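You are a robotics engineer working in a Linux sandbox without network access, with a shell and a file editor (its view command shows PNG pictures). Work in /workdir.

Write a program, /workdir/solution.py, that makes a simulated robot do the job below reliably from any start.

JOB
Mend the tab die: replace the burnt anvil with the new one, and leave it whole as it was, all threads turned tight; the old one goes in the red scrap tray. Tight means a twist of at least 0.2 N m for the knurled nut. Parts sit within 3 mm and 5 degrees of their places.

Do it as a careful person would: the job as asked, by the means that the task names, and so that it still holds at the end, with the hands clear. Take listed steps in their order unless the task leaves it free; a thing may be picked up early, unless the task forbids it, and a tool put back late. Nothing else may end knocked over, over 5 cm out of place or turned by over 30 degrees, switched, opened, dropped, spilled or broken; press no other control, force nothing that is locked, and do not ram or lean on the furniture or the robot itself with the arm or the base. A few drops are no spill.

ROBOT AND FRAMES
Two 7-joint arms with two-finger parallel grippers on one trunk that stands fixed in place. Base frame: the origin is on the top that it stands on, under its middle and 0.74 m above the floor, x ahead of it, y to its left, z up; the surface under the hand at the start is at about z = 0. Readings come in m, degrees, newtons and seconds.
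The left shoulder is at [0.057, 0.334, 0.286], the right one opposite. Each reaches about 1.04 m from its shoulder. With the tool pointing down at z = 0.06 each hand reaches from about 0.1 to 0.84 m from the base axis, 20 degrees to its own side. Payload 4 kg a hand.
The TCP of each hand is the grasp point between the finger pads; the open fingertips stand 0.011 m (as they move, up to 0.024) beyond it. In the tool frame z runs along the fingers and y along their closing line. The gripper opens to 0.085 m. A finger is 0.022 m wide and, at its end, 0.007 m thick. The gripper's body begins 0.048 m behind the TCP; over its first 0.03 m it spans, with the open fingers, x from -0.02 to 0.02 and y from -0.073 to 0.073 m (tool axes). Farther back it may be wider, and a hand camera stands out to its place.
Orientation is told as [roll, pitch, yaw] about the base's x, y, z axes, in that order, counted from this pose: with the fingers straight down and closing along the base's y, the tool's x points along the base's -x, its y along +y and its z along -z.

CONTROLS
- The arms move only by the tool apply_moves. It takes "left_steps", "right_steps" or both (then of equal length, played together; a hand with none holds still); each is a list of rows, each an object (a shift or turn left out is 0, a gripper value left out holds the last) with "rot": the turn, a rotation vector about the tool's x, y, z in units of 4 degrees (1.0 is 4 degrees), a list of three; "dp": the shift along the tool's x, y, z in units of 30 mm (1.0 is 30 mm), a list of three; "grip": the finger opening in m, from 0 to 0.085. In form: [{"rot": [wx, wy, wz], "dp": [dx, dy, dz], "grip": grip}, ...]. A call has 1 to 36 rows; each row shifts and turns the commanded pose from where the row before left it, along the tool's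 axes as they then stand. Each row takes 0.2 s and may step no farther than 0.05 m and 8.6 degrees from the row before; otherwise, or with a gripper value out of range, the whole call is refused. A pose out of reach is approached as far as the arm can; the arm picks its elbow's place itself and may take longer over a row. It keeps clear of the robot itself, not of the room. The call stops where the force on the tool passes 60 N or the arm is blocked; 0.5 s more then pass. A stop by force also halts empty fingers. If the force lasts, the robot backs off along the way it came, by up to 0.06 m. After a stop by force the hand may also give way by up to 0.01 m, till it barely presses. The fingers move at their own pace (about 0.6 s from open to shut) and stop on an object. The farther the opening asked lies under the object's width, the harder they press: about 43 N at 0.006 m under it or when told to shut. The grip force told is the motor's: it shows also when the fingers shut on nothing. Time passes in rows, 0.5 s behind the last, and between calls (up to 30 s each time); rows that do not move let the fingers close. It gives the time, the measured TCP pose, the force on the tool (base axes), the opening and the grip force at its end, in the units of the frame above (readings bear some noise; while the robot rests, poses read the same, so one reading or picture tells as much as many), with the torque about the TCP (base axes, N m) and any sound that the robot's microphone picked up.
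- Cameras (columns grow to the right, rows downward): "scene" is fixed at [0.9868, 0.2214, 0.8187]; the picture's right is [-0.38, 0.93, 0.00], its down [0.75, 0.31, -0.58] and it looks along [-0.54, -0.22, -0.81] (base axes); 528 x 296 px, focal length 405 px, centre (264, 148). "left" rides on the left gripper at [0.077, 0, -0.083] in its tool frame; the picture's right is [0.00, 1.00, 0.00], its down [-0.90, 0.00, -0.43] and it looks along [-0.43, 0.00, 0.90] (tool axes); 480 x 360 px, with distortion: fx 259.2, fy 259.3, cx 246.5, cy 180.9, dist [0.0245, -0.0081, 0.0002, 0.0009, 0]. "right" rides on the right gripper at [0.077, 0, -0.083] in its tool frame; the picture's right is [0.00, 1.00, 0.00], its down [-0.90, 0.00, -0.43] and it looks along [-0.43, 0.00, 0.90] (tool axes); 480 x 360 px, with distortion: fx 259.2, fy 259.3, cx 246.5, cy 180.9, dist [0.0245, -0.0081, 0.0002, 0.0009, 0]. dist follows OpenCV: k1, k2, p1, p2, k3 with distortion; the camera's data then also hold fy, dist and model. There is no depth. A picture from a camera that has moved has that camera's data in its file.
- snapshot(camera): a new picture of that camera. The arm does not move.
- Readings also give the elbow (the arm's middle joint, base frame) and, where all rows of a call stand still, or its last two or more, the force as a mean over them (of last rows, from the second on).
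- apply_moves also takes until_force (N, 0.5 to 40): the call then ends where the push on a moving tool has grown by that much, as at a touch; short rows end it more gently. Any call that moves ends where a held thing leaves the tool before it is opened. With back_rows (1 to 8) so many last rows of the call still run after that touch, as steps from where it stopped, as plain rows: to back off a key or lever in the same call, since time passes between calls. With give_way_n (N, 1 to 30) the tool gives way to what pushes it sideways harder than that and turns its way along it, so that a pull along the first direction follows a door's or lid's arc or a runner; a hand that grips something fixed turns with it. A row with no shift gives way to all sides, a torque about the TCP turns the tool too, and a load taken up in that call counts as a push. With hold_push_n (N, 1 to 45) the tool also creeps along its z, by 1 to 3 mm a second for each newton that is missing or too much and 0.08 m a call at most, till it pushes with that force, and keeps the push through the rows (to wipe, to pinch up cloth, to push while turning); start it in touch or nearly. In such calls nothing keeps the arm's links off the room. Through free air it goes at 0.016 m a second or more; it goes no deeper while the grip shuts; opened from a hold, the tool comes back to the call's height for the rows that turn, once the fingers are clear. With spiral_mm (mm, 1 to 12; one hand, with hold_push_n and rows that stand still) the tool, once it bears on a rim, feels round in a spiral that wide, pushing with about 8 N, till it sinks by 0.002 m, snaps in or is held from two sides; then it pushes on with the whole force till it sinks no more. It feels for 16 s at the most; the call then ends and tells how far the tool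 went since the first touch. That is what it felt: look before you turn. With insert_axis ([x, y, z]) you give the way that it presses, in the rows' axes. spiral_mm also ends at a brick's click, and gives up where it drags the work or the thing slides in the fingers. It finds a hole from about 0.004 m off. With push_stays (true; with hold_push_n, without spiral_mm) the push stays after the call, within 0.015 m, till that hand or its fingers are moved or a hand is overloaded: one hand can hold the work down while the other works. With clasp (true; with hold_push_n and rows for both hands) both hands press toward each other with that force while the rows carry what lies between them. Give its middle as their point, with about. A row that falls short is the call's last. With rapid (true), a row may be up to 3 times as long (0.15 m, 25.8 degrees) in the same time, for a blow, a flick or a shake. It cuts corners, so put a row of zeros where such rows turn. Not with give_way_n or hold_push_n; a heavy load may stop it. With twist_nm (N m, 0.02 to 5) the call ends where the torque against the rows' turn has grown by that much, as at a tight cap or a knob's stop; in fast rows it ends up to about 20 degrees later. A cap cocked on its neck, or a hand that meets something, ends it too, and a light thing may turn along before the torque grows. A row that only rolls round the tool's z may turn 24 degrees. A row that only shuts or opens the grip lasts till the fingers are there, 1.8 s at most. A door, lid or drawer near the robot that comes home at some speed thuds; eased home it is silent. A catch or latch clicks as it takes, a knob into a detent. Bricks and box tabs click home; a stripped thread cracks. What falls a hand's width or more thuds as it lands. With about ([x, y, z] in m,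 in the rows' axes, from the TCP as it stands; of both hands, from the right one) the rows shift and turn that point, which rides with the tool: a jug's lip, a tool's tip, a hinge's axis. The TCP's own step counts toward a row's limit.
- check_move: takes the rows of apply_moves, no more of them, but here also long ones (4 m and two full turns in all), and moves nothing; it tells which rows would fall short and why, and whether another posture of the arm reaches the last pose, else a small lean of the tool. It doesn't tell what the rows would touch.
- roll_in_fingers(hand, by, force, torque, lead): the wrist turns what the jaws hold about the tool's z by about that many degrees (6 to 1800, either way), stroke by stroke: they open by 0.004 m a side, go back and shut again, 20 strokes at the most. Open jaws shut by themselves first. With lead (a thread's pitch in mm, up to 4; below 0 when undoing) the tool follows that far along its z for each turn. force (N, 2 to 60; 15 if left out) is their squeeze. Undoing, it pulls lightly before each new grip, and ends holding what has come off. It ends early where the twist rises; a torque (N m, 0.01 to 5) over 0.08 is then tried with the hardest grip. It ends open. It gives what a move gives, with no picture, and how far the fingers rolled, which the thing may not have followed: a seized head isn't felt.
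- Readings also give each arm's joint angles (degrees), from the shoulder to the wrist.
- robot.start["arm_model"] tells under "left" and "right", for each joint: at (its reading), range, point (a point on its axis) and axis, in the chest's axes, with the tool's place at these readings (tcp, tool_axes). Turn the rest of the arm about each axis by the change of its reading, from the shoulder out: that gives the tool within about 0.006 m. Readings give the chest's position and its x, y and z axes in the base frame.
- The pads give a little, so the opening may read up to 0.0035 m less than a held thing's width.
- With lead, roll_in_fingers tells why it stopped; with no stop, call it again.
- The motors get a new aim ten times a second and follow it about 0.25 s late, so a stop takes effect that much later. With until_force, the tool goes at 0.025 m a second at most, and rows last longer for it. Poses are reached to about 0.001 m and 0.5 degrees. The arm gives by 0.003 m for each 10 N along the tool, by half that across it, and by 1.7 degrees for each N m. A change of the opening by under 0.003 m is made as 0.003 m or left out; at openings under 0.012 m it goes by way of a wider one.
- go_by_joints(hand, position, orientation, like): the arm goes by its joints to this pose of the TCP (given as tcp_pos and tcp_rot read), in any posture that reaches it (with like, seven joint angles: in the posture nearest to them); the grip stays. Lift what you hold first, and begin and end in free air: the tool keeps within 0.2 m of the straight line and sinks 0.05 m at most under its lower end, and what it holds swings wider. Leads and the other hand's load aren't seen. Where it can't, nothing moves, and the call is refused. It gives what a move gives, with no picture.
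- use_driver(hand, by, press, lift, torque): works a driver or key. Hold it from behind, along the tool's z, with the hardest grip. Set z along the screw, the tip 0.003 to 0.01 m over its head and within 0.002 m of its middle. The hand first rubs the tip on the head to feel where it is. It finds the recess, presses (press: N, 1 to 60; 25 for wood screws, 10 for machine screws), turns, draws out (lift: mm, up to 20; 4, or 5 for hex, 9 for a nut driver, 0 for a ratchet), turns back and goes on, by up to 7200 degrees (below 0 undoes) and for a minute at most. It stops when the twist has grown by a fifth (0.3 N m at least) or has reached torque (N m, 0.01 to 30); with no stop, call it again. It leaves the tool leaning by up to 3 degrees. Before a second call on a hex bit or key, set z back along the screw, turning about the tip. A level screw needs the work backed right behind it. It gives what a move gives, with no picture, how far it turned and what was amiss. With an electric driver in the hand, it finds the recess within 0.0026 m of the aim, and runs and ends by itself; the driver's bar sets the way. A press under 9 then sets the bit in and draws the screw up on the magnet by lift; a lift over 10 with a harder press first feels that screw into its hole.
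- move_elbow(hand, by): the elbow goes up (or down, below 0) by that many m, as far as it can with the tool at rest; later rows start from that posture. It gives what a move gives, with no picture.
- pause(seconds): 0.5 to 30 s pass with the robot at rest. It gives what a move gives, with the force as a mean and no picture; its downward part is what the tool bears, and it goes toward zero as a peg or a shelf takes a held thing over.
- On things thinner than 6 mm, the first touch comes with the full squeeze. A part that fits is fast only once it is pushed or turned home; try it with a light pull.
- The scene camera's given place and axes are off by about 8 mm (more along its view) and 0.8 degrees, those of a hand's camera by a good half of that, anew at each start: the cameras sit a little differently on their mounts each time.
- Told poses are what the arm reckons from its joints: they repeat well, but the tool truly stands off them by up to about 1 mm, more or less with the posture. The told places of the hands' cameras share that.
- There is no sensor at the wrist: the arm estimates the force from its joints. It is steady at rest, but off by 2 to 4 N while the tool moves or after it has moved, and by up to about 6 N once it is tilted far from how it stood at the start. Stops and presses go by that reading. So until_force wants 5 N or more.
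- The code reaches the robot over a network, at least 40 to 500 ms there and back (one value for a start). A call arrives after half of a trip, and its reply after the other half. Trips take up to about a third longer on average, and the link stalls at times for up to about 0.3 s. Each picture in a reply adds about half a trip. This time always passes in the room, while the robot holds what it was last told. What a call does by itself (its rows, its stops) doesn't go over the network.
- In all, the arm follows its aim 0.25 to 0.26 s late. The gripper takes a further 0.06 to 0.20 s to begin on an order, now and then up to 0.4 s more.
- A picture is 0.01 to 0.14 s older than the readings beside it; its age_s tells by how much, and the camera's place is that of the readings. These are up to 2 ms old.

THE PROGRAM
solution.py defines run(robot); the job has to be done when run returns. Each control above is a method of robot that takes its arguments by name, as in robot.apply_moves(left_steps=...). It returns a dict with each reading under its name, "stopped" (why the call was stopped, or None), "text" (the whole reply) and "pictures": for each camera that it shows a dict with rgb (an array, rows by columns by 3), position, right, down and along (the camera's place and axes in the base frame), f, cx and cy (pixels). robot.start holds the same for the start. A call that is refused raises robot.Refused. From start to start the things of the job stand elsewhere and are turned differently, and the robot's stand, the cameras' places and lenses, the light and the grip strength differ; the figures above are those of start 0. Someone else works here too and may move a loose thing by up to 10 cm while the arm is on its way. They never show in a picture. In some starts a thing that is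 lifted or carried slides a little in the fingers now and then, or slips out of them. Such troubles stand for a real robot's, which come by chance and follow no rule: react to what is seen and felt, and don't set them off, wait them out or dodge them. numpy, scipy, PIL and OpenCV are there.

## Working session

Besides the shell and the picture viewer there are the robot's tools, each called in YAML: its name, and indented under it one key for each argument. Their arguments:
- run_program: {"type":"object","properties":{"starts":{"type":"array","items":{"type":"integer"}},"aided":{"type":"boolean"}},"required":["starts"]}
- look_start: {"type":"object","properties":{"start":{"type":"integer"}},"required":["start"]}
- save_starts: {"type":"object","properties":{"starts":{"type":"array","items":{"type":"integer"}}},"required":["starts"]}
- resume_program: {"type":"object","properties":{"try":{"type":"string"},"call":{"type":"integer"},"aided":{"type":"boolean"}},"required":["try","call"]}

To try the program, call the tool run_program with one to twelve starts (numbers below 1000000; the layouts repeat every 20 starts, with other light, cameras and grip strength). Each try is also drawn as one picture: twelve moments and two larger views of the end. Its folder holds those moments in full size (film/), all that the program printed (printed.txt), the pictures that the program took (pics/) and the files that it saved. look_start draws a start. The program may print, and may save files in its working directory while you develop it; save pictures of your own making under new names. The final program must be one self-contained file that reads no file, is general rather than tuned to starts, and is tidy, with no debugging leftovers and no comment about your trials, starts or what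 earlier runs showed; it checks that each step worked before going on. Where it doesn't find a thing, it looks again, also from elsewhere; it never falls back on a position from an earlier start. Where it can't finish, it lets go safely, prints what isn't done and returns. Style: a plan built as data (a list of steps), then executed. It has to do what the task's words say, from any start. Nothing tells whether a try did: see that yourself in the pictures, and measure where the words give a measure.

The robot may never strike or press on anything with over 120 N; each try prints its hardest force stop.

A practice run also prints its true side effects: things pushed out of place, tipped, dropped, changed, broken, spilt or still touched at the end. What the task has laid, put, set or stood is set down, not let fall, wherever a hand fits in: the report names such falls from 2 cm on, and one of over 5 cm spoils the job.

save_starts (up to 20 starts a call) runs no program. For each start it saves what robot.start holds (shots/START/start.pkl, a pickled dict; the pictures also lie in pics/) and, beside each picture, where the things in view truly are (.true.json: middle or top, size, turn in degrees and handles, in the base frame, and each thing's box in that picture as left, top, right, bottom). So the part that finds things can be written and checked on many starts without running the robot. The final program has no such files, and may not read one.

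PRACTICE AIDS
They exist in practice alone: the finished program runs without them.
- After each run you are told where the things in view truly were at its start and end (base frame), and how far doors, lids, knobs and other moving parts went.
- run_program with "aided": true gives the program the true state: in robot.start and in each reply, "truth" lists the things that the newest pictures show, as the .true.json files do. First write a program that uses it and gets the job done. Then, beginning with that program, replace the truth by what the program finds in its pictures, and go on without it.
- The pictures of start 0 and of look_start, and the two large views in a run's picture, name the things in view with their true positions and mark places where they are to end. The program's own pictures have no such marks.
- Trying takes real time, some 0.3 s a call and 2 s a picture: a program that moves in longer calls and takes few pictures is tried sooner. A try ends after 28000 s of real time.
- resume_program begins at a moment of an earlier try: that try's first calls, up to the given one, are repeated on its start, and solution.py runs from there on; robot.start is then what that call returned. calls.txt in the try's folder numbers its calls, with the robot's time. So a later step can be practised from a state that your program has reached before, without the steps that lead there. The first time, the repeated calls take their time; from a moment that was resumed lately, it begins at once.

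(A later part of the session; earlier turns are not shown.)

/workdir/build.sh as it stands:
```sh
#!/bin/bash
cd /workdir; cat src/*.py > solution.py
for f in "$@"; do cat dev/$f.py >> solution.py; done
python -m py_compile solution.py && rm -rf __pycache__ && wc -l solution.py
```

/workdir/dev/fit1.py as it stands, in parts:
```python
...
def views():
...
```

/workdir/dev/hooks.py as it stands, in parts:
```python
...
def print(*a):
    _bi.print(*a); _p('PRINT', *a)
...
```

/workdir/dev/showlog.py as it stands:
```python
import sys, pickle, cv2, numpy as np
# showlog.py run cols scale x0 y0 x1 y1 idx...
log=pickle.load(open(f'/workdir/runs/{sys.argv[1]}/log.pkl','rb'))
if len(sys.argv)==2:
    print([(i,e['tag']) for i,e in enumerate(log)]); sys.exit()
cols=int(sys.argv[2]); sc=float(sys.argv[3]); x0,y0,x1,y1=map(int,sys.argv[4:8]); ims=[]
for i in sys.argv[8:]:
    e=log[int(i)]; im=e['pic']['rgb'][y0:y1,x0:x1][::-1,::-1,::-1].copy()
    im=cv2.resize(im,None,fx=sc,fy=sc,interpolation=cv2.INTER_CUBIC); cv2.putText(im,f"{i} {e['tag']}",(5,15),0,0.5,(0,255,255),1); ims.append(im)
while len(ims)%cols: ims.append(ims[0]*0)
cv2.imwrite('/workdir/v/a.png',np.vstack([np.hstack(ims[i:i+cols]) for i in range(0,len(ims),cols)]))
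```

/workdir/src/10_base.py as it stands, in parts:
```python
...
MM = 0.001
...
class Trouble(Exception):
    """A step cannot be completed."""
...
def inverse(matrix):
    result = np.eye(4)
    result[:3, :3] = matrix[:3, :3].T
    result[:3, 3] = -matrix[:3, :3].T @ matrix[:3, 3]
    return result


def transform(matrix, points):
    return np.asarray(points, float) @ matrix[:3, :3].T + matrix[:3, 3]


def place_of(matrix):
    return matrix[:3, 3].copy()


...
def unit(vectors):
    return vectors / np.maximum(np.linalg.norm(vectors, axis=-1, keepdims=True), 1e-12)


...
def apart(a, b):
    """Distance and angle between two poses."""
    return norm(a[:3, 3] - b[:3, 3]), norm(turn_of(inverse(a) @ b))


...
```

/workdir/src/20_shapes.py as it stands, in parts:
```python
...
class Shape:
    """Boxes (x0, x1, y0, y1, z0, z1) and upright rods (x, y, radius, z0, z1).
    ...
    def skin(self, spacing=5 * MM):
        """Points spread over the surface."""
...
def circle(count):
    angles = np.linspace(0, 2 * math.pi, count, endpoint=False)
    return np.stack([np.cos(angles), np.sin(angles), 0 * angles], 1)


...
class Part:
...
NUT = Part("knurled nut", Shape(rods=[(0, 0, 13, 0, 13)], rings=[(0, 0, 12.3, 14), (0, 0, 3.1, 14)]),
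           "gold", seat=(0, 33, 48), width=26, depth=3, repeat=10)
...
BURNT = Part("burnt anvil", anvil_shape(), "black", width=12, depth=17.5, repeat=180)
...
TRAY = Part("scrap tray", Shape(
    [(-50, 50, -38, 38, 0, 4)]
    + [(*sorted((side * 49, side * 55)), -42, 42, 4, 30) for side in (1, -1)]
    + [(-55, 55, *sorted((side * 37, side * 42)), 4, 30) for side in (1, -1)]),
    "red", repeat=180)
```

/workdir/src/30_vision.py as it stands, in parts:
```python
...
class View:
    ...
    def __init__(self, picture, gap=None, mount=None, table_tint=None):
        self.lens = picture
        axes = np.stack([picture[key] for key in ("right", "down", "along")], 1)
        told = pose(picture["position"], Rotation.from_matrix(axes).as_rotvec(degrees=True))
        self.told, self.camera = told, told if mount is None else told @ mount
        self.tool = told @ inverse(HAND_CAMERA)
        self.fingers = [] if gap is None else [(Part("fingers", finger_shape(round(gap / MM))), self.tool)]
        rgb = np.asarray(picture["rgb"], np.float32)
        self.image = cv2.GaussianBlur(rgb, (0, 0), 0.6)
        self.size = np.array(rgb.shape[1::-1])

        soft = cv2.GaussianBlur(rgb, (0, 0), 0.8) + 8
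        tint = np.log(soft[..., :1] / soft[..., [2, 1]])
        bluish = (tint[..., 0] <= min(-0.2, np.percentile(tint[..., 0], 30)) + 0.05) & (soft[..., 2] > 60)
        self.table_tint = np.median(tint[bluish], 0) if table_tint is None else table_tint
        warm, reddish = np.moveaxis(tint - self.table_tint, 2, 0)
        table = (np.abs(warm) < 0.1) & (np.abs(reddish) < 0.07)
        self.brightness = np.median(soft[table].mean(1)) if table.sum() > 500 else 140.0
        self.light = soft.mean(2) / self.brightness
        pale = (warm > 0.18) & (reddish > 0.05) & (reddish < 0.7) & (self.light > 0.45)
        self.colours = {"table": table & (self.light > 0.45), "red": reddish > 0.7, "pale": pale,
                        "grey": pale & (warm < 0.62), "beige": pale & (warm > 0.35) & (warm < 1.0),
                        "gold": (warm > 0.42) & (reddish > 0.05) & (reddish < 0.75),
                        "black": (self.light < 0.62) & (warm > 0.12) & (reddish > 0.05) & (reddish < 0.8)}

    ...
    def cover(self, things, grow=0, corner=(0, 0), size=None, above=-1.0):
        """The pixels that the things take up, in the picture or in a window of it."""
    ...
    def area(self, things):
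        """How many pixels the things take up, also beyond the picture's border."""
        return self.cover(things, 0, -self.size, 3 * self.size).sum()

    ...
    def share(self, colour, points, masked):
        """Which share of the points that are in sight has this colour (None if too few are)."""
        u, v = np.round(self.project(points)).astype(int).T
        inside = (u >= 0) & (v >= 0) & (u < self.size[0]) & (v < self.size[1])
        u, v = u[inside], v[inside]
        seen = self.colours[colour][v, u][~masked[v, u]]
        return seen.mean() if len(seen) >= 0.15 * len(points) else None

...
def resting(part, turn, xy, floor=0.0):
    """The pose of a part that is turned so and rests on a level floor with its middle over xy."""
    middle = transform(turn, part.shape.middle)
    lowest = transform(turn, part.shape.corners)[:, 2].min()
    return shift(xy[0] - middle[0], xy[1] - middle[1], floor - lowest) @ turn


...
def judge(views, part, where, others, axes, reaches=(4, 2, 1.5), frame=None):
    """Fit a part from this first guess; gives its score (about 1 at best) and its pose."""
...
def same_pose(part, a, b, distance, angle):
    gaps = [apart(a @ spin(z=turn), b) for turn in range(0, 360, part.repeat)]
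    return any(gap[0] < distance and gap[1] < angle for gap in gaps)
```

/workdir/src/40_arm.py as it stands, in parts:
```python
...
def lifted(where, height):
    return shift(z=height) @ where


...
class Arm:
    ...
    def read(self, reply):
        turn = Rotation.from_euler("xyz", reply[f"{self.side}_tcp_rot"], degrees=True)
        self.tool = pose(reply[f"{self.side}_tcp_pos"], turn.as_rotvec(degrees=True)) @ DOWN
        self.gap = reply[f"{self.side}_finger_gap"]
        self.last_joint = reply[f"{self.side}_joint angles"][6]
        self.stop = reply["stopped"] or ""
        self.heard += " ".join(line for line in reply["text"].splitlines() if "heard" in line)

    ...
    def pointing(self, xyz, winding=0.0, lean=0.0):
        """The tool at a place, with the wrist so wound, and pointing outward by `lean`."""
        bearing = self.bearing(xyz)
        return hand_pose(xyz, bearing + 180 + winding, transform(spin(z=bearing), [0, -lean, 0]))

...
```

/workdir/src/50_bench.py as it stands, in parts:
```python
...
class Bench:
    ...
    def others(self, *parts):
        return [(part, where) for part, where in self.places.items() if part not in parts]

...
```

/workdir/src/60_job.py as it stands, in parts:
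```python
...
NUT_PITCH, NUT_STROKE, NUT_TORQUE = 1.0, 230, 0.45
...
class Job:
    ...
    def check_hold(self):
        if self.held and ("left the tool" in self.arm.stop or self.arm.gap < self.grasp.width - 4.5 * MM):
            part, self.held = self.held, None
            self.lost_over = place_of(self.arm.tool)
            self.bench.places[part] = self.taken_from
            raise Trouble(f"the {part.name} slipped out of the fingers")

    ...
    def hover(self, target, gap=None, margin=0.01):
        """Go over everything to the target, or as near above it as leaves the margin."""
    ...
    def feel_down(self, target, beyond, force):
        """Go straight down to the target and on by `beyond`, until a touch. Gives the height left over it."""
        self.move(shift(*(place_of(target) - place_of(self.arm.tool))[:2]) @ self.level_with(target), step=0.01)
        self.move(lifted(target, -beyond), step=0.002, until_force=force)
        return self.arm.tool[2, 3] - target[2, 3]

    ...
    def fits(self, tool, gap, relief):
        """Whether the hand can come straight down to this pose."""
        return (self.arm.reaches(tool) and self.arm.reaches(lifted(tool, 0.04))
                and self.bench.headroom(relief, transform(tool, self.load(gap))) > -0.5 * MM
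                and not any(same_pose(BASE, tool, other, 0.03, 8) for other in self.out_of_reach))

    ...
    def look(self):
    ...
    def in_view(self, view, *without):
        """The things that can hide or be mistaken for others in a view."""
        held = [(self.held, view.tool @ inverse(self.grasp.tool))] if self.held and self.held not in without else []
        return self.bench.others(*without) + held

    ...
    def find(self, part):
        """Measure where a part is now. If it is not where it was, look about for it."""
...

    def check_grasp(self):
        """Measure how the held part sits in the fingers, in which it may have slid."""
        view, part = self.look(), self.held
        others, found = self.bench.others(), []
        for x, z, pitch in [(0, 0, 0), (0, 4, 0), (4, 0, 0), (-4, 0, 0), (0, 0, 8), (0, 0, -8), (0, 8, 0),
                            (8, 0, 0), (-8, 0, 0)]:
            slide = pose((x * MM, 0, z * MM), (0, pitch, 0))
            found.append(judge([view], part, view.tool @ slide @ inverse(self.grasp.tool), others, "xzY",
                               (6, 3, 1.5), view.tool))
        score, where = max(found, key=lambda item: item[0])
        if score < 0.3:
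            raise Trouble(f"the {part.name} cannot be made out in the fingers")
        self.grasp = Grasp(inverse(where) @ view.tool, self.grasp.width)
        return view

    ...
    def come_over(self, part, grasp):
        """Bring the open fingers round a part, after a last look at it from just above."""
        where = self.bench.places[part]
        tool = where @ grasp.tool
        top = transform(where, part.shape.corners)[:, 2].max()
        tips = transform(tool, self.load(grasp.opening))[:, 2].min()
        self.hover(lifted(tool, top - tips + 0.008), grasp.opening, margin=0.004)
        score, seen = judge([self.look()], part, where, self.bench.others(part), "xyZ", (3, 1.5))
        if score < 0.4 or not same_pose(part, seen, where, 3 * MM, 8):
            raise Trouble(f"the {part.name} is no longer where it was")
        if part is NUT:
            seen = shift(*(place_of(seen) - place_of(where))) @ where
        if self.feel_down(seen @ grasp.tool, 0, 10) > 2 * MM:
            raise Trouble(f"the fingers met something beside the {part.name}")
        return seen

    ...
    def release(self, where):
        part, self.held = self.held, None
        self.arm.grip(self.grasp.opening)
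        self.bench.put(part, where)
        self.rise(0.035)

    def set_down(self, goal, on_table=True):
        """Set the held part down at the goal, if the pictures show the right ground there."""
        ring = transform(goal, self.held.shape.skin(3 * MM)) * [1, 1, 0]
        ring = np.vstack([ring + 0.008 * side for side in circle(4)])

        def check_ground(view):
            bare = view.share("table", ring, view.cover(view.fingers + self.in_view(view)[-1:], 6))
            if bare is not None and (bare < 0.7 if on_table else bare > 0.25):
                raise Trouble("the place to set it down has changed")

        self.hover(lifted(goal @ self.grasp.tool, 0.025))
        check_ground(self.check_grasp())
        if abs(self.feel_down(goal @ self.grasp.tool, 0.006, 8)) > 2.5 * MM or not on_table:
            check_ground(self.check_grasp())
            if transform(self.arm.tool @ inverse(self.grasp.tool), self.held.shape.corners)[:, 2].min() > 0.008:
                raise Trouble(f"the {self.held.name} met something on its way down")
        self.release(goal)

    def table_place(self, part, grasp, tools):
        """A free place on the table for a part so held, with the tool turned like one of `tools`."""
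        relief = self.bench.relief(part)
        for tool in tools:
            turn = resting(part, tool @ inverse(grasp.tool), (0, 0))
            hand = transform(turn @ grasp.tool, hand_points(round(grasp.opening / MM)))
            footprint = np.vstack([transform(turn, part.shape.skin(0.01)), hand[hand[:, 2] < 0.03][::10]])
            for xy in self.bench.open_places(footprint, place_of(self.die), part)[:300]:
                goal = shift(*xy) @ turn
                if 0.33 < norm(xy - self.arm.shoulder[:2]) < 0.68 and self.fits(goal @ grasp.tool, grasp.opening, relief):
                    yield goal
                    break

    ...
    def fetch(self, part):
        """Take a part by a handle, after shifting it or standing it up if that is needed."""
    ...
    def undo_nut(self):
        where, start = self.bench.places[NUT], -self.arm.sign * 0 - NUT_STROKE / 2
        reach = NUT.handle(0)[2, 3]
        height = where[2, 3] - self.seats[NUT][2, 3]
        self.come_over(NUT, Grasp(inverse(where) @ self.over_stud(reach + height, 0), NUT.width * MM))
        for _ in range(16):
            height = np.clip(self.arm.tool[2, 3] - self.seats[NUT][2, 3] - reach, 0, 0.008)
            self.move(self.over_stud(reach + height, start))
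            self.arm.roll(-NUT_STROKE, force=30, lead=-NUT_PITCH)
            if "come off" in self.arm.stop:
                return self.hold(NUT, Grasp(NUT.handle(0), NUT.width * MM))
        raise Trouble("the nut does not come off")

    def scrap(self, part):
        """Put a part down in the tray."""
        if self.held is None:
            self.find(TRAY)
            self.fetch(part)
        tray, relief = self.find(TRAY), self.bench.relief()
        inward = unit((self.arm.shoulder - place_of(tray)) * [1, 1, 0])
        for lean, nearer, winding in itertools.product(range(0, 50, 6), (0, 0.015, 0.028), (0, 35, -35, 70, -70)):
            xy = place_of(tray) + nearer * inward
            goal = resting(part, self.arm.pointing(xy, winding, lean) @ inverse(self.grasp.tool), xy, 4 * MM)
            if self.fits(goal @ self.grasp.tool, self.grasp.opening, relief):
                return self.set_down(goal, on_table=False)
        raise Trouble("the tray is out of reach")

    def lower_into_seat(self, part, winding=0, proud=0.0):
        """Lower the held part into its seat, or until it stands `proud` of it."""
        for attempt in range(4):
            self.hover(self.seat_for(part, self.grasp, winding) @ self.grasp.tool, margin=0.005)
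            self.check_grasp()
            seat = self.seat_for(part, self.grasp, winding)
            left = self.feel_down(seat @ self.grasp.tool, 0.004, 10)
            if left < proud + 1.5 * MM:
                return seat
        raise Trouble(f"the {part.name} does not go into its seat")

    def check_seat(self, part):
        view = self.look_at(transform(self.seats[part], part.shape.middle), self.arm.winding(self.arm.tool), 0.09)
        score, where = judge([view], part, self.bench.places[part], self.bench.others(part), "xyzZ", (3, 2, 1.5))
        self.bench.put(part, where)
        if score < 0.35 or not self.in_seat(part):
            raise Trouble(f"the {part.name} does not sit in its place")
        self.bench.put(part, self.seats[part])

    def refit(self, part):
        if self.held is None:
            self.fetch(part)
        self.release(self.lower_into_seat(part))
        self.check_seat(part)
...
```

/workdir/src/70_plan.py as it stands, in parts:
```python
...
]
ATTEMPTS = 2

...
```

```bash
cd /workdir && for s in 3 4; do echo == $s; sed -n '/STEP tell/,$p' runs/016_start$s/out.txt | cut -c1-220; done
```

```text
== 3
STEP tell the burnt anvil from the sound one cpu 9
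  #106 apply  [547.7  74.7 149.8] [ -0.4  -0.1 152.5] F [0.3 1.8 1.4] gap 0.0853 
  #107 picture 26
STEP put the burnt anvil in the scrap tray cpu 9
  #108 apply  [717.8  43.  153.5] [   9.9   17.6 -175.2] F [-0.3  2.1  0.8] gap 0.0853 
  #109 picture 27
    judge scrap tray xyZ n=1 0.72 moved 0.1 0.1 err [-0.7  0.5  0. ] yaw 0.0 tilt 0.0/0
  #110 apply  [538.4  75.3 151.7] [ -0.1   0.1 179.9] F [0.6 2.1 0.6] gap 0.0853 
  #111 picture 28
    judge burnt anvil xyZ n=1 0.72 moved 0.2 0.3 err [-0.5  0.6 -0.2] yaw 0.3 tilt 0.0/0
  #112 apply  [538.6  75.  151.8] [-0.1 -0.1 81.6] F [-0.4  1.5 -0.3] gap 0.0853 
  #113 picture 29
  #114 apply  [538.8  75.2 152. ] [  -0.2    0.  -138.8] F [-0.2  0.6  0.4] gap 0.0853 
  #115 picture 30
    judge burnt anvil xyZ n=3 0.66 moved 0.1 0.4 err [-0.6  0.7 -0.2] yaw 0.4 tilt 0.0/0
  #116 apply  [537.6  74.9  82.1] [   0.2    0.2 -179.5] F [0.9 1.  1.1] gap 0.0279 
  #117 picture 31
    judge burnt anvil xyZ n=1 0.71 moved 0.1 0.3 err [-0.7  0.7 -0.2] yaw 0.1 tilt 0.0/0
  #118 apply  [537.7  74.8  82.3] [   0.2    0.2 -179.9] F [0.3 0.3 1. ] gap 0.0279 
  #119 apply {'until_force': 10} [538.1  74.6  64.4] [   0.2    0.2 -179.9] F [ 0.5 -0.3  2.5] gap 0.0279 
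    FEEL left -1.1
  #120 apply  [538.2  74.7  64.5] [   0.2    0.2 -179.9] F [0.9 0.  2.6] gap 0.012 
  #121 apply  [538.2  75.   85.2] [   0.2    0.2 -179.9] F [-0.7  1.2 -1.1] gap 0.012 
  #122 apply  [719.1  43.1 153. ] [   9.2   17.3 -175.5] F [0.4 0.8 0.6] gap 0.012 
  #123 picture 32
    judge scrap tray xyZ n=1 0.71 moved 0.5 0.0 err [-0.8  1.   0. ] yaw 0.0 tilt 0.0/0
  #124 apply  [756.8  22.7  69.9] [  0.2  12.4 155.9] F [ 1.3  1.9 -0.3] gap 0.012 
  #125 picture 33
    judge burnt anvil xzY n=1 0.45 moved 4.3 5.9 err [1.9 0.1 6.2] yaw -0.1 tilt 6.3/12
    judge burnt anvil xzY n=1 0.45 moved 8.1 5.9 err [1.9 0.1 6.3] yaw -0.1 tilt 6.3/12
    judge burnt anvil xzY n=1 0.45 moved 4.4 5.9 err [1.9 0.1 6.3] yaw -0.1 tilt 6.3/12
    judge burnt anvil xzY n=1 0.35 moved 14.4 9.9 err [ 1.3  0.3 12.2] yaw -0.0 tilt 22.1/12
    judge burnt anvil xzY n=1 0.28 moved 4.5 2.7 err [ 4.4 -1.   6.6] yaw -0.0 tilt 22.9/12
    judge burnt anvil xzY n=1 0.52 moved 7.0 11.5 err [-2.1  1.9  8.1] yaw -0.1 tilt 7.3/12
    judge burnt anvil xzY n=1 0.45 moved 12.0 5.9 err [1.9 0.1 6.3] yaw -0.1 tilt 6.3/12
    judge burnt anvil xzY n=1 0.20 moved 4.6 10.7 err [ 5.9 -1.7  0.9] yaw -0.1 tilt 1.5/12
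    judge burnt anvil xzY n=1 0.48 moved 7.8 7.1 err [-4.4  2.9  8. ] yaw -0.1 tilt 5.1/12
    GRASP burnt anvil slide [ 8.4  0.  -5.1] [  0.  -19.5  -0. ] err [-2.1  1.9  8.1] yaw -0.1 tilt 7.3/12
  #126 apply  [753.6  22.7  70.6] [ -0.3  31.2 155.8] F [ 0.2  0.6 -0.7] gap 0.012 
  #127 apply {'until_force': 8} [755.   24.6  42.9] [  0.1  32.  156. ] F [0.8 2.3 0.9] gap 0.012 stopped in row 20 (left hand): the force on the tool changed by as much as was asked; the 
    FEEL left 6.6
  #128 picture 34
    judge burnt anvil xzY n=1 0.71 moved 2.4 4.4 err [-4.1  2.6  4.6] yaw -0.1 tilt 7.9/32
    judge burnt anvil xzY n=1 0.71 moved 2.3 4.4 err [-4.1  2.6  4.7] yaw -0.1 tilt 7.9/32
    judge burnt anvil xzY n=1 0.49 moved 25.0 12.6 err [-2.9  2.1 33.9] yaw -0.1 tilt 0.3/32
    judge burnt anvil xzY n=1 0.44 moved 1.6 7.9 err [-8.5  4.6  3.6] yaw -0.0 tilt 20.2/32
    judge burnt anvil xzY n=1 0.44 moved 3.9 5.6 err [-0.7  1.1  7. ] yaw -0.0 tilt 25.9/32
    judge burnt anvil xzY n=1 0.49 moved 2.0 3.4 err [-6.4  3.6  5.5] yaw -0.1 tilt 7.7/32
    judge burnt anvil xzY n=1 0.49 moved 7.2 8.9 err [-1.6  1.5  6.3] yaw -0.0 tilt 21.1/32
    judge burnt anvil xzY n=1 0.30 moved 1.6 2.6 err [ 1.9 -0.1 12.7] yaw -0.1 tilt 9.7/32
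    judge burnt anvil xzY n=1 0.37 moved 1.0 3.1 err [-11.2   5.8   2. ] yaw -0.1 tilt 9.2/32
    GRASP burnt anvil slide [1.3 0.  2.5] [-0.  -4.4  0. ] err [-4.1  2.6  4.6] yaw -0.1 tilt 7.9/32
PRINT put the burnt anvil in the scrap tray: the burnt anvil met something on its way down
  #129 apply  [754.2  24.6  73.5] [ -0.3  31.6 155.8] F [-0.4  2.  -0.1] gap 0.012 
  #130 apply  [718.  42. 154.] [   8.9   17.5 -175.8] F [1.  1.6 0.5] gap 0.012 
  #131 picture 35
    judge scrap tray xyZ n=1 0.71 moved 0.2 0.1 err [-1.  1.  0.] yaw 0.1 tilt 0.0/0
  #132 apply  [760.5  21.2  66.7] [  0.   12.2 156.1] F [ 0.2  0.4 -0.1] gap 0.012 
  #133 picture 36
    judge burnt anvil xzY n=1 0.69 moved 0.6 0.1 err [-1.9  1.7  6.1] yaw 0.1 tilt 11.8/12
    judge burnt anvil xzY n=1 0.66 moved 6.9 0.6 err [-0.7  1.2  8.7] yaw 0.1 tilt 11.3/12
    judge burnt anvil xzY n=1 0.56 moved 5.1 15.9 err [-0.   0.9  5. ] yaw 0.1 tilt 27.9/12
    judge burnt anvil xzY n=1 0.52 moved 5.7 4.3 err [-2.4  2.   8.2] yaw 0.1 tilt 7.7/12
    judge burnt anvil xzY n=1 0.45 moved 3.5 9.9 err [1.6 0.2 6.3] yaw 0.1 tilt 6.0/12
    judge burnt anvil xzY n=1 0.70 moved 5.2 8.1 err [-2.1  1.8  5.9] yaw 0.1 tilt 11.8/12
    judge burnt anvil xzY n=1 0.53 moved 5.7 10.1 err [0.6 0.6 2.7] yaw 0.1 tilt 22.1/12
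    judge burnt anvil xzY n=1 0.29 moved 0.6 2.3 err [ 5.  -1.3  7.4] yaw 0.1 tilt 9.7/12
    judge burnt anvil xzY n=1 0.36 moved 8.0 0.4 err [-7.3  4.1 11.7] yaw 0.1 tilt 11.6/12
    GRASP burnt anvil slide [ 0.2  0.  -0.2] [-0.   0.1  0. ] err [-2.1  1.8  5.9] yaw 0.1 tilt 11.8/12
  #134 apply  [760.8  20.2  66.2] [  0.   12.1 156.1] F [-0.1  1.1  0.5] gap 0.012 
  #135 apply {'until_force': 8} [761.3  19.9  46.7] [  0.   12.1 156.1] F [ 0.5  0.8 -0.1] gap 0.012 stopped in row 15 (left hand): the force on the tool changed by as much as was asked; the 
    FEEL left 5.8
  #136 picture 37
    judge burnt anvil xzY n=1 0.66 moved 0.2 0.0 err [-2.   1.8  6.2] yaw 0.1 tilt 11.9/12
    judge burnt anvil xzY n=1 0.65 moved 4.2 0.0 err [-2.   1.8  6.2] yaw 0.1 tilt 11.8/12
    judge burnt anvil xzY n=1 0.48 moved 4.1 11.2 err [0.6 0.6 3.9] yaw 0.1 tilt 23.1/12
    judge burnt anvil xzY n=1 0.49 moved 5.4 3.9 err [-2.5  2.   8.4] yaw 0.1 tilt 7.9/12
    judge burnt anvil xzY n=1 0.42 moved 3.4 9.9 err [1.6 0.2 6.5] yaw 0.1 tilt 6.1/12
    judge burnt anvil xzY n=1 0.66 moved 4.9 8.0 err [-2.2  1.8  5.9] yaw 0.1 tilt 11.9/12
    judge burnt anvil xzY n=1 0.46 moved 6.4 10.7 err [0.6 0.6 3.7] yaw 0.1 tilt 22.6/12
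    judge burnt anvil xzY n=1 0.22 moved 0.6 2.3 err [ 5.  -1.4  7.9] yaw 0.1 tilt 9.6/12
    judge burnt anvil xzY n=1 0.43 moved 8.2 12.3 err [-5.6  3.3  9. ] yaw 0.1 tilt 0.4/12
    GRASP burnt anvil slide [-0.1 -0.   0.1] [-0.  0.  0.] err [-2.2  1.8  5.9] yaw 0.1 tilt 11.9/12
PRINT put the burnt anvil in the scrap tray: the burnt anvil met something on its way down
  #137 apply  [761.4  20.2  76.6] [  0.1  12.1 156.1] F [ 1.   1.4 -1.4] gap 0.012 
PRINT Not done: put the burnt anvil in the scrap tray; set the new anvil in its pocket; put back the keeper plate; turn the knurled nut tight; put back the upper shoe; press the stop bar home; take the hand clear.
== 4
STEP tell the burnt anvil from the sound one cpu 10
  #107 apply  [499.4  27.3 149.6] [ -0.4  -0.2 145.1] F [ 0.5 -1.2  0.8] gap 0.085 
  #108 picture 27
STEP put the burnt anvil in the scrap tray cpu 10
  #109 apply  [695.3 -17.1 159.5] [   5.5    8.2 -176.7] F [ 0.3  0.  -1. ] gap 0.085 
  #110 picture 28
    judge scrap tray xyZ n=1 0.71 moved 1.0 0.1 err [1.5 0.9 0. ] yaw 0.2 tilt 0.0/0
  #111 apply  [489.9  24.5 151.7] [   0.1    0.2 -179.8] F [ 0.2 -1.8  2.5] gap 0.085 
  #112 picture 29
    judge burnt anvil xyZ n=1 0.78 moved 0.2 0.3 err [ 1.4  0.7 -0.2] yaw 0.4 tilt 0.0/0
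  #113 apply  [489.8  25.5 151.3] [ 0.2 -0.2 74.3] F [ 1.  -1.1  1.1] gap 0.085 
  #114 picture 30
  #115 apply  [490.1  25.3 151.3] [   0.     0.1 -145.7] F [0.5 0.2 1.4] gap 0.085 
  #116 picture 31
    judge burnt anvil xyZ n=3 0.67 moved 0.2 0.9 err [ 1.3  0.7 -0.2] yaw 0.9 tilt 0.0/0
  #117 apply  [489.4  25.3  83. ] [   0.1    0.1 -178.9] F [-0.1  0.6  0.2] gap 0.0281 
  #118 picture 32
    judge burnt anvil xyZ n=1 0.74 moved 0.4 0.9 err [ 1.   1.  -0.2] yaw 0.0 tilt 0.0/0
  #119 apply  [489.6  25.2  83.1] [  -0.1   -0.3 -179.9] F [-0.8 -0.3 -0.3] gap 0.0281 
  #120 apply {'until_force': 10} [490.2  25.1  65.1] [  -0.1   -0.3 -179.9] F [ 0.2 -1.9  1.8] gap 0.0281 
    FEEL left 0.0
  #121 apply  [490.2  25.   65.2] [  -0.1   -0.3 -179.9] F [ 0.1 -1.8  2.2] gap 0.0121 
  #122 apply  [489.6  25.4  85.2] [  -0.1   -0.3 -179.9] F [ 0.2 -0.7  0.6] gap 0.0121 
  #123 apply  [696.6 -16.8 159.5] [   5.4    8.1 -176.7] F [ 0.3 -0.9 -0.6] gap 0.0121 
  #124 picture 33
    judge scrap tray xyZ n=1 0.69 moved 0.3 0.0 err [1.2 1.  0. ] yaw 0.2 tilt 0.0/0
  #125 apply  [700.  -20.5  71.7] [ -3.6   5.1 116.1] F [ 1.  -0.4  1.1] gap 0.0121 
  #126 picture 34
    judge burnt anvil xzY n=1 0.52 moved 1.5 1.3 err [ 0.7  0.6 -0.4] yaw 0.2 tilt 5.2/6
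    judge burnt anvil xzY n=1 0.52 moved 4.0 1.3 err [ 0.7  0.6 -0.4] yaw 0.2 tilt 5.2/6
    judge burnt anvil xzY n=1 0.18 moved 8.7 21.6 err [ 1.1  1.  -9.7] yaw -1.3 tilt 27.0/6
    judge burnt anvil xzY n=1 0.52 moved 2.5 1.3 err [ 0.7  0.6 -0.4] yaw 0.2 tilt 5.2/6
    judge burnt anvil xzY n=1 0.29 moved 3.5 15.3 err [ 2.4 -3.3  1.6] yaw -1.4 tilt 28.6/6
    judge burnt anvil xzY n=1 0.55 moved 22.5 18.1 err [ 3.6 -8.2 20.2] yaw 1.8 tilt 21.2/6
    judge burnt anvil xzY n=1 0.20 moved 1.5 5.5 err [ 2.9 -2.8 -9.1] yaw 0.5 tilt 3.6/6
    judge burnt anvil xzY n=1 0.20 moved 11.8 5.5 err [ 2.9 -2.7 -9.1] yaw 0.5 tilt 3.6/6
    judge burnt anvil xzY n=1 0.50 moved 9.8 3.4 err [-4.8 12.6 -7.3] yaw 0.4 tilt 3.9/6
    GRASP burnt anvil slide [ 21.9   0.  -16.6] [  0.  -26.1  -0. ] err [ 3.6 -8.2 20.2] yaw 1.8 tilt 21.2/6
  #127 apply  [696.9 -10.6  71. ] [ -4.1  30.7 114. ] F [ 0.4 -1.  -0.3] gap 0.0121 
  #128 apply {'until_force': 8} [697.4 -10.6  43. ] [ -4.1  31.1 113.8] F [ 0.9 -0.9  0.3] gap 0.0121 stopped in row 19 (left hand): the force on the tool changed by as much as was asked; the 
    FEEL left 22.0
  #129 picture 35
    judge burnt anvil xzY n=1 0.47 moved 9.7 4.0 err [-0.5 -0.6 30.6] yaw 1.9 tilt 3.7/32
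    judge burnt anvil xzY n=1 0.50 moved 12.3 8.4 err [-0.1 -1.  29.5] yaw 2.2 tilt 4.9/32
    judge burnt anvil xzY n=1 0.26 moved 6.5 6.1 err [ 1.8 -3.2 16.6] yaw 1.2 tilt 11.7/32
    judge burnt anvil xzY n=1 0.34 moved 22.8 0.7 err [-1.8  0.7 41.5] yaw 1.7 tilt 5.6/32
    judge burnt anvil xzY n=1 0.47 moved 9.5 12.5 err [-0.5 -0.7 32.3] yaw 1.9 tilt 3.6/32
    judge burnt anvil xzY n=1 0.45 moved 12.6 8.0 err [-0.1 -1.4 31.1] yaw 1.6 tilt 6.2/32
    judge burnt anvil xzY n=1 0.26 moved 1.6 3.0 err [ 2.3 -3.7 13.1] yaw 1.5 tilt 8.8/32
    judge burnt anvil xzY n=1 0.25 moved 8.2 12.1 err [ 1.7 -5.3 32.2] yaw 2.4 tilt 7.8/32
    judge burnt anvil xzY n=1 0.36 moved 3.4 9.7 err [-2.7  6.4 14.2] yaw 1.0 tilt 15.2/32
    GRASP burnt anvil slide [ 6.9 -0.  -8. ] [ 0.  -8.4 -0. ] err [-0.1 -1.  29.5] yaw 2.2 tilt 4.9/32
PRINT put the burnt anvil in the scrap tray: the burnt anvil met something on its way down
  #130 apply  [697.1 -10.5  72.8] [ -4.2  31.1 113.8] F [ 1.2 -1.2 -1.5] gap 0.0121 
  #131 apply  [695.2 -16.3 159.8] [   4.9    8.4 -176.7] F [ 0.   0.4 -1. ] gap 0.0121 
  #132 picture 36
    judge scrap tray xyZ n=1 0.68 moved 0.4 0.0 err [1.5 1.2 0. ] yaw 0.1 tilt 0.0/0
PRINT put the burnt anvil in the scrap tray: the tray is out of reach
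  #133 apply  [695.2 -15.5 189.8] [   4.9    8.4 -176.7] F [-0.7 -1.6  0.7] gap 0.0121 
PRINT Not done: put the burnt anvil in the scrap tray; set the new anvil in its pocket; put back the keeper plate; turn the knurled nut tight; put back the upper shoe; press the stop bar home; take the hand clear.
```

```bash
cd /workdir && python dev/showlog.py 016_start3 3 2.2 140 20 360 260 31 32 33 34 36 37
```

```text
(no output)
```

View /workdir/v/a.png

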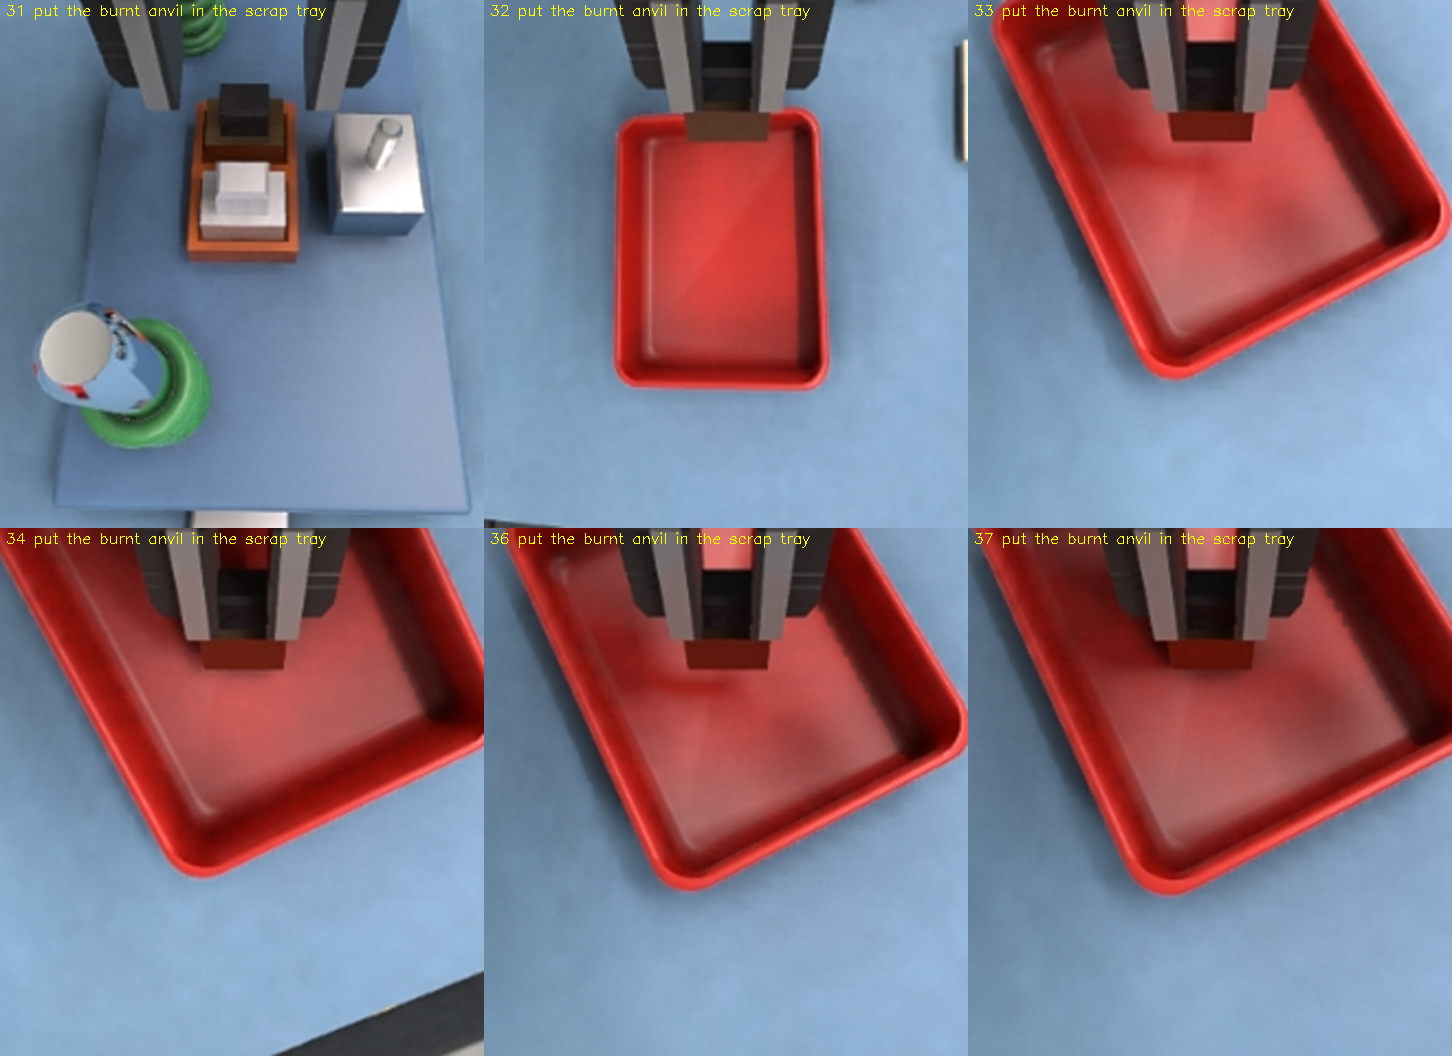

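```bash
cd /workdir && python - <<'EOF'
import re
p='src/60_job.py'; s=open(p).read()

old=s[s.index('    def set_down(self, goal, on_table=True):'):s.index('    def table_place(self')]
new='''    def set_down(self, goal):
        """Set the held part down at the goal, if the pictures show the bare table there."""
        ring = transform(goal, self.held.shape.skin(3 * MM)) * [1, 1, 0]
        ring = np.vstack([ring + 0.008 * side for side in circle(4)])

        def check_ground(view):
            bare = view.share("table", ring, view.cover(view.fingers + self.in_view(view)[-1:], 6))
            if bare is not None and bare < 0.7:
                raise Trouble("the place to set it down is no longer free")

        self.hover(lifted(goal @ self.grasp.tool, 0.025))
        check_ground(self.check_grasp())
        if abs(self.feel_down(goal @ self.grasp.tool, 0.006, 8)) > 2.5 * MM:
            check_ground(self.check_grasp())
            if transform(self.arm.tool @ inverse(self.grasp.tool), self.held.shape.corners)[:, 2].min() > 0.008:
                raise Trouble(f"the {self.held.name} met something on its way down")
        self.release(goal)

'''
s=s.replace(old,new)

old=s[s.index('    def scrap(self, part):'):s.index('    def lower_into_seat(')]
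new='''    def scrap(self, part):
        """Put a part down in the tray."""
        if self.held is None:
            if self.tray_is_filled():
                self.bench.places.pop(part, None)
                return
            self.fetch(part)
        goal = self.tray_place(part)
        self.hover(lifted(goal @ self.grasp.tool, 0.035))
        self.confirm(TRAY)
        if self.feel_down(goal @ self.grasp.tool, 0.008, 8) > 0.012:
            raise Trouble(f"the {part.name} met something on its way down")
        self.confirm(TRAY)
        self.release(goal)
        if not self.tray_is_filled():
            raise Trouble(f"the {part.name} is not to be seen in the tray")

    def tray_place(self, part):
        """A place on the tray's floor that the hand reaches with as little lean as may be."""
        tray, relief = self.find(TRAY), self.bench.relief()
        inward = unit((self.arm.shoulder - place_of(tray)) * [1, 1, 0])
        for lean, nearer, winding in itertools.product(range(0, 50, 6), (0, 0.015, 0.028), (0, 35, -35, 70, -70)):
            xy = place_of(tray) + nearer * inward
            goal = resting(part, self.arm.pointing(xy, winding, lean) @ inverse(self.grasp.tool), xy, 4 * MM)
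            if self.fits(goal @ self.grasp.tool, self.grasp.opening, relief):
                return goal
        raise Trouble("the tray is out of reach")

    def tray_is_filled(self):
        """Whether something dark lies on the tray's floor."""
        tray, view = self.find(TRAY), self.views[-1]
        floor = view.cover([(TRAY_FLOOR, tray)]) & ~view.cover(view.fingers, 4)
        head = view.area([(BURNT, tray)])
        print("dark", (floor & view.colours["dark"]).sum(), head)
        return (floor & view.colours["dark"]).sum() > 0.1 * head

'''
s=s.replace(old,new)

old=s[s.index('        score, seen = judge([self.look()], part, where, self.bench.others(part), "xyZ", (3, 1.5))'):s.index('        if part is NUT:\n            seen')]
s=s.replace(old,'        seen = self.confirm(part)\n')
s=s.replace('''    def check_grasp(self):''','''    def confirm(self, part):
        """Make sure from where the hand is that a part has not been moved; gives its pose as seen."""
        view, where = self.look(), self.bench.places[part]
        score, seen = judge([view], part, where, self.in_view(view, part), "xyZ", (3, 1.5))
        if score < 0.4 or not same_pose(part, seen, where, 3 * MM, 8):
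            raise Trouble(f"the {part.name} is no longer where it was")
        return seen

    def check_grasp(self):''')
s=s.replace('''        score, where = max(found, key=lambda item: item[0])
        if score < 0.3:
            raise Trouble(f"the {part.name} cannot be made out in the fingers")''','''        expected = view.tool @ inverse(self.grasp.tool)
        score, where = max(found, key=lambda item: item[0] - np.dot(apart(item[1], expected), (8, 0.004)))
        if score < 0.3:
            raise Trouble(f"the {part.name} cannot be made out in the fingers")''')
s=s.replace("-self.arm.sign * 0 - NUT_STROKE / 2","-NUT_STROKE / 2").replace("            self.lost_over = place_of(self.arm.tool)\n","")
open(p,'w').write(s)

p='src/20_shapes.py'; s=open(p).read()
s+='TRAY_FLOOR = Part("tray floor", Shape([(-47, 47, -35, 35, 4, 24)]))\n'
open(p,'w').write(s)
p='src/30_vision.py'; s=open(p).read()
s=s.replace('''"black": (self.light < 0.62) & (warm > 0.12) & (reddish > 0.05) & (reddish < 0.8)}''','''"black": (self.light < 0.62) & (warm > 0.12) & (reddish > 0.05) & (reddish < 0.8),
                        "dark": (self.light < 0.5) & (reddish < 0.7)}''')
open(p,'w').write(s)
EOF
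sed -i 's/^ATTEMPTS = 2/ATTEMPTS = 3/' src/70_plan.py; ./build.sh hooks
```

```text
1402 solution.py
```

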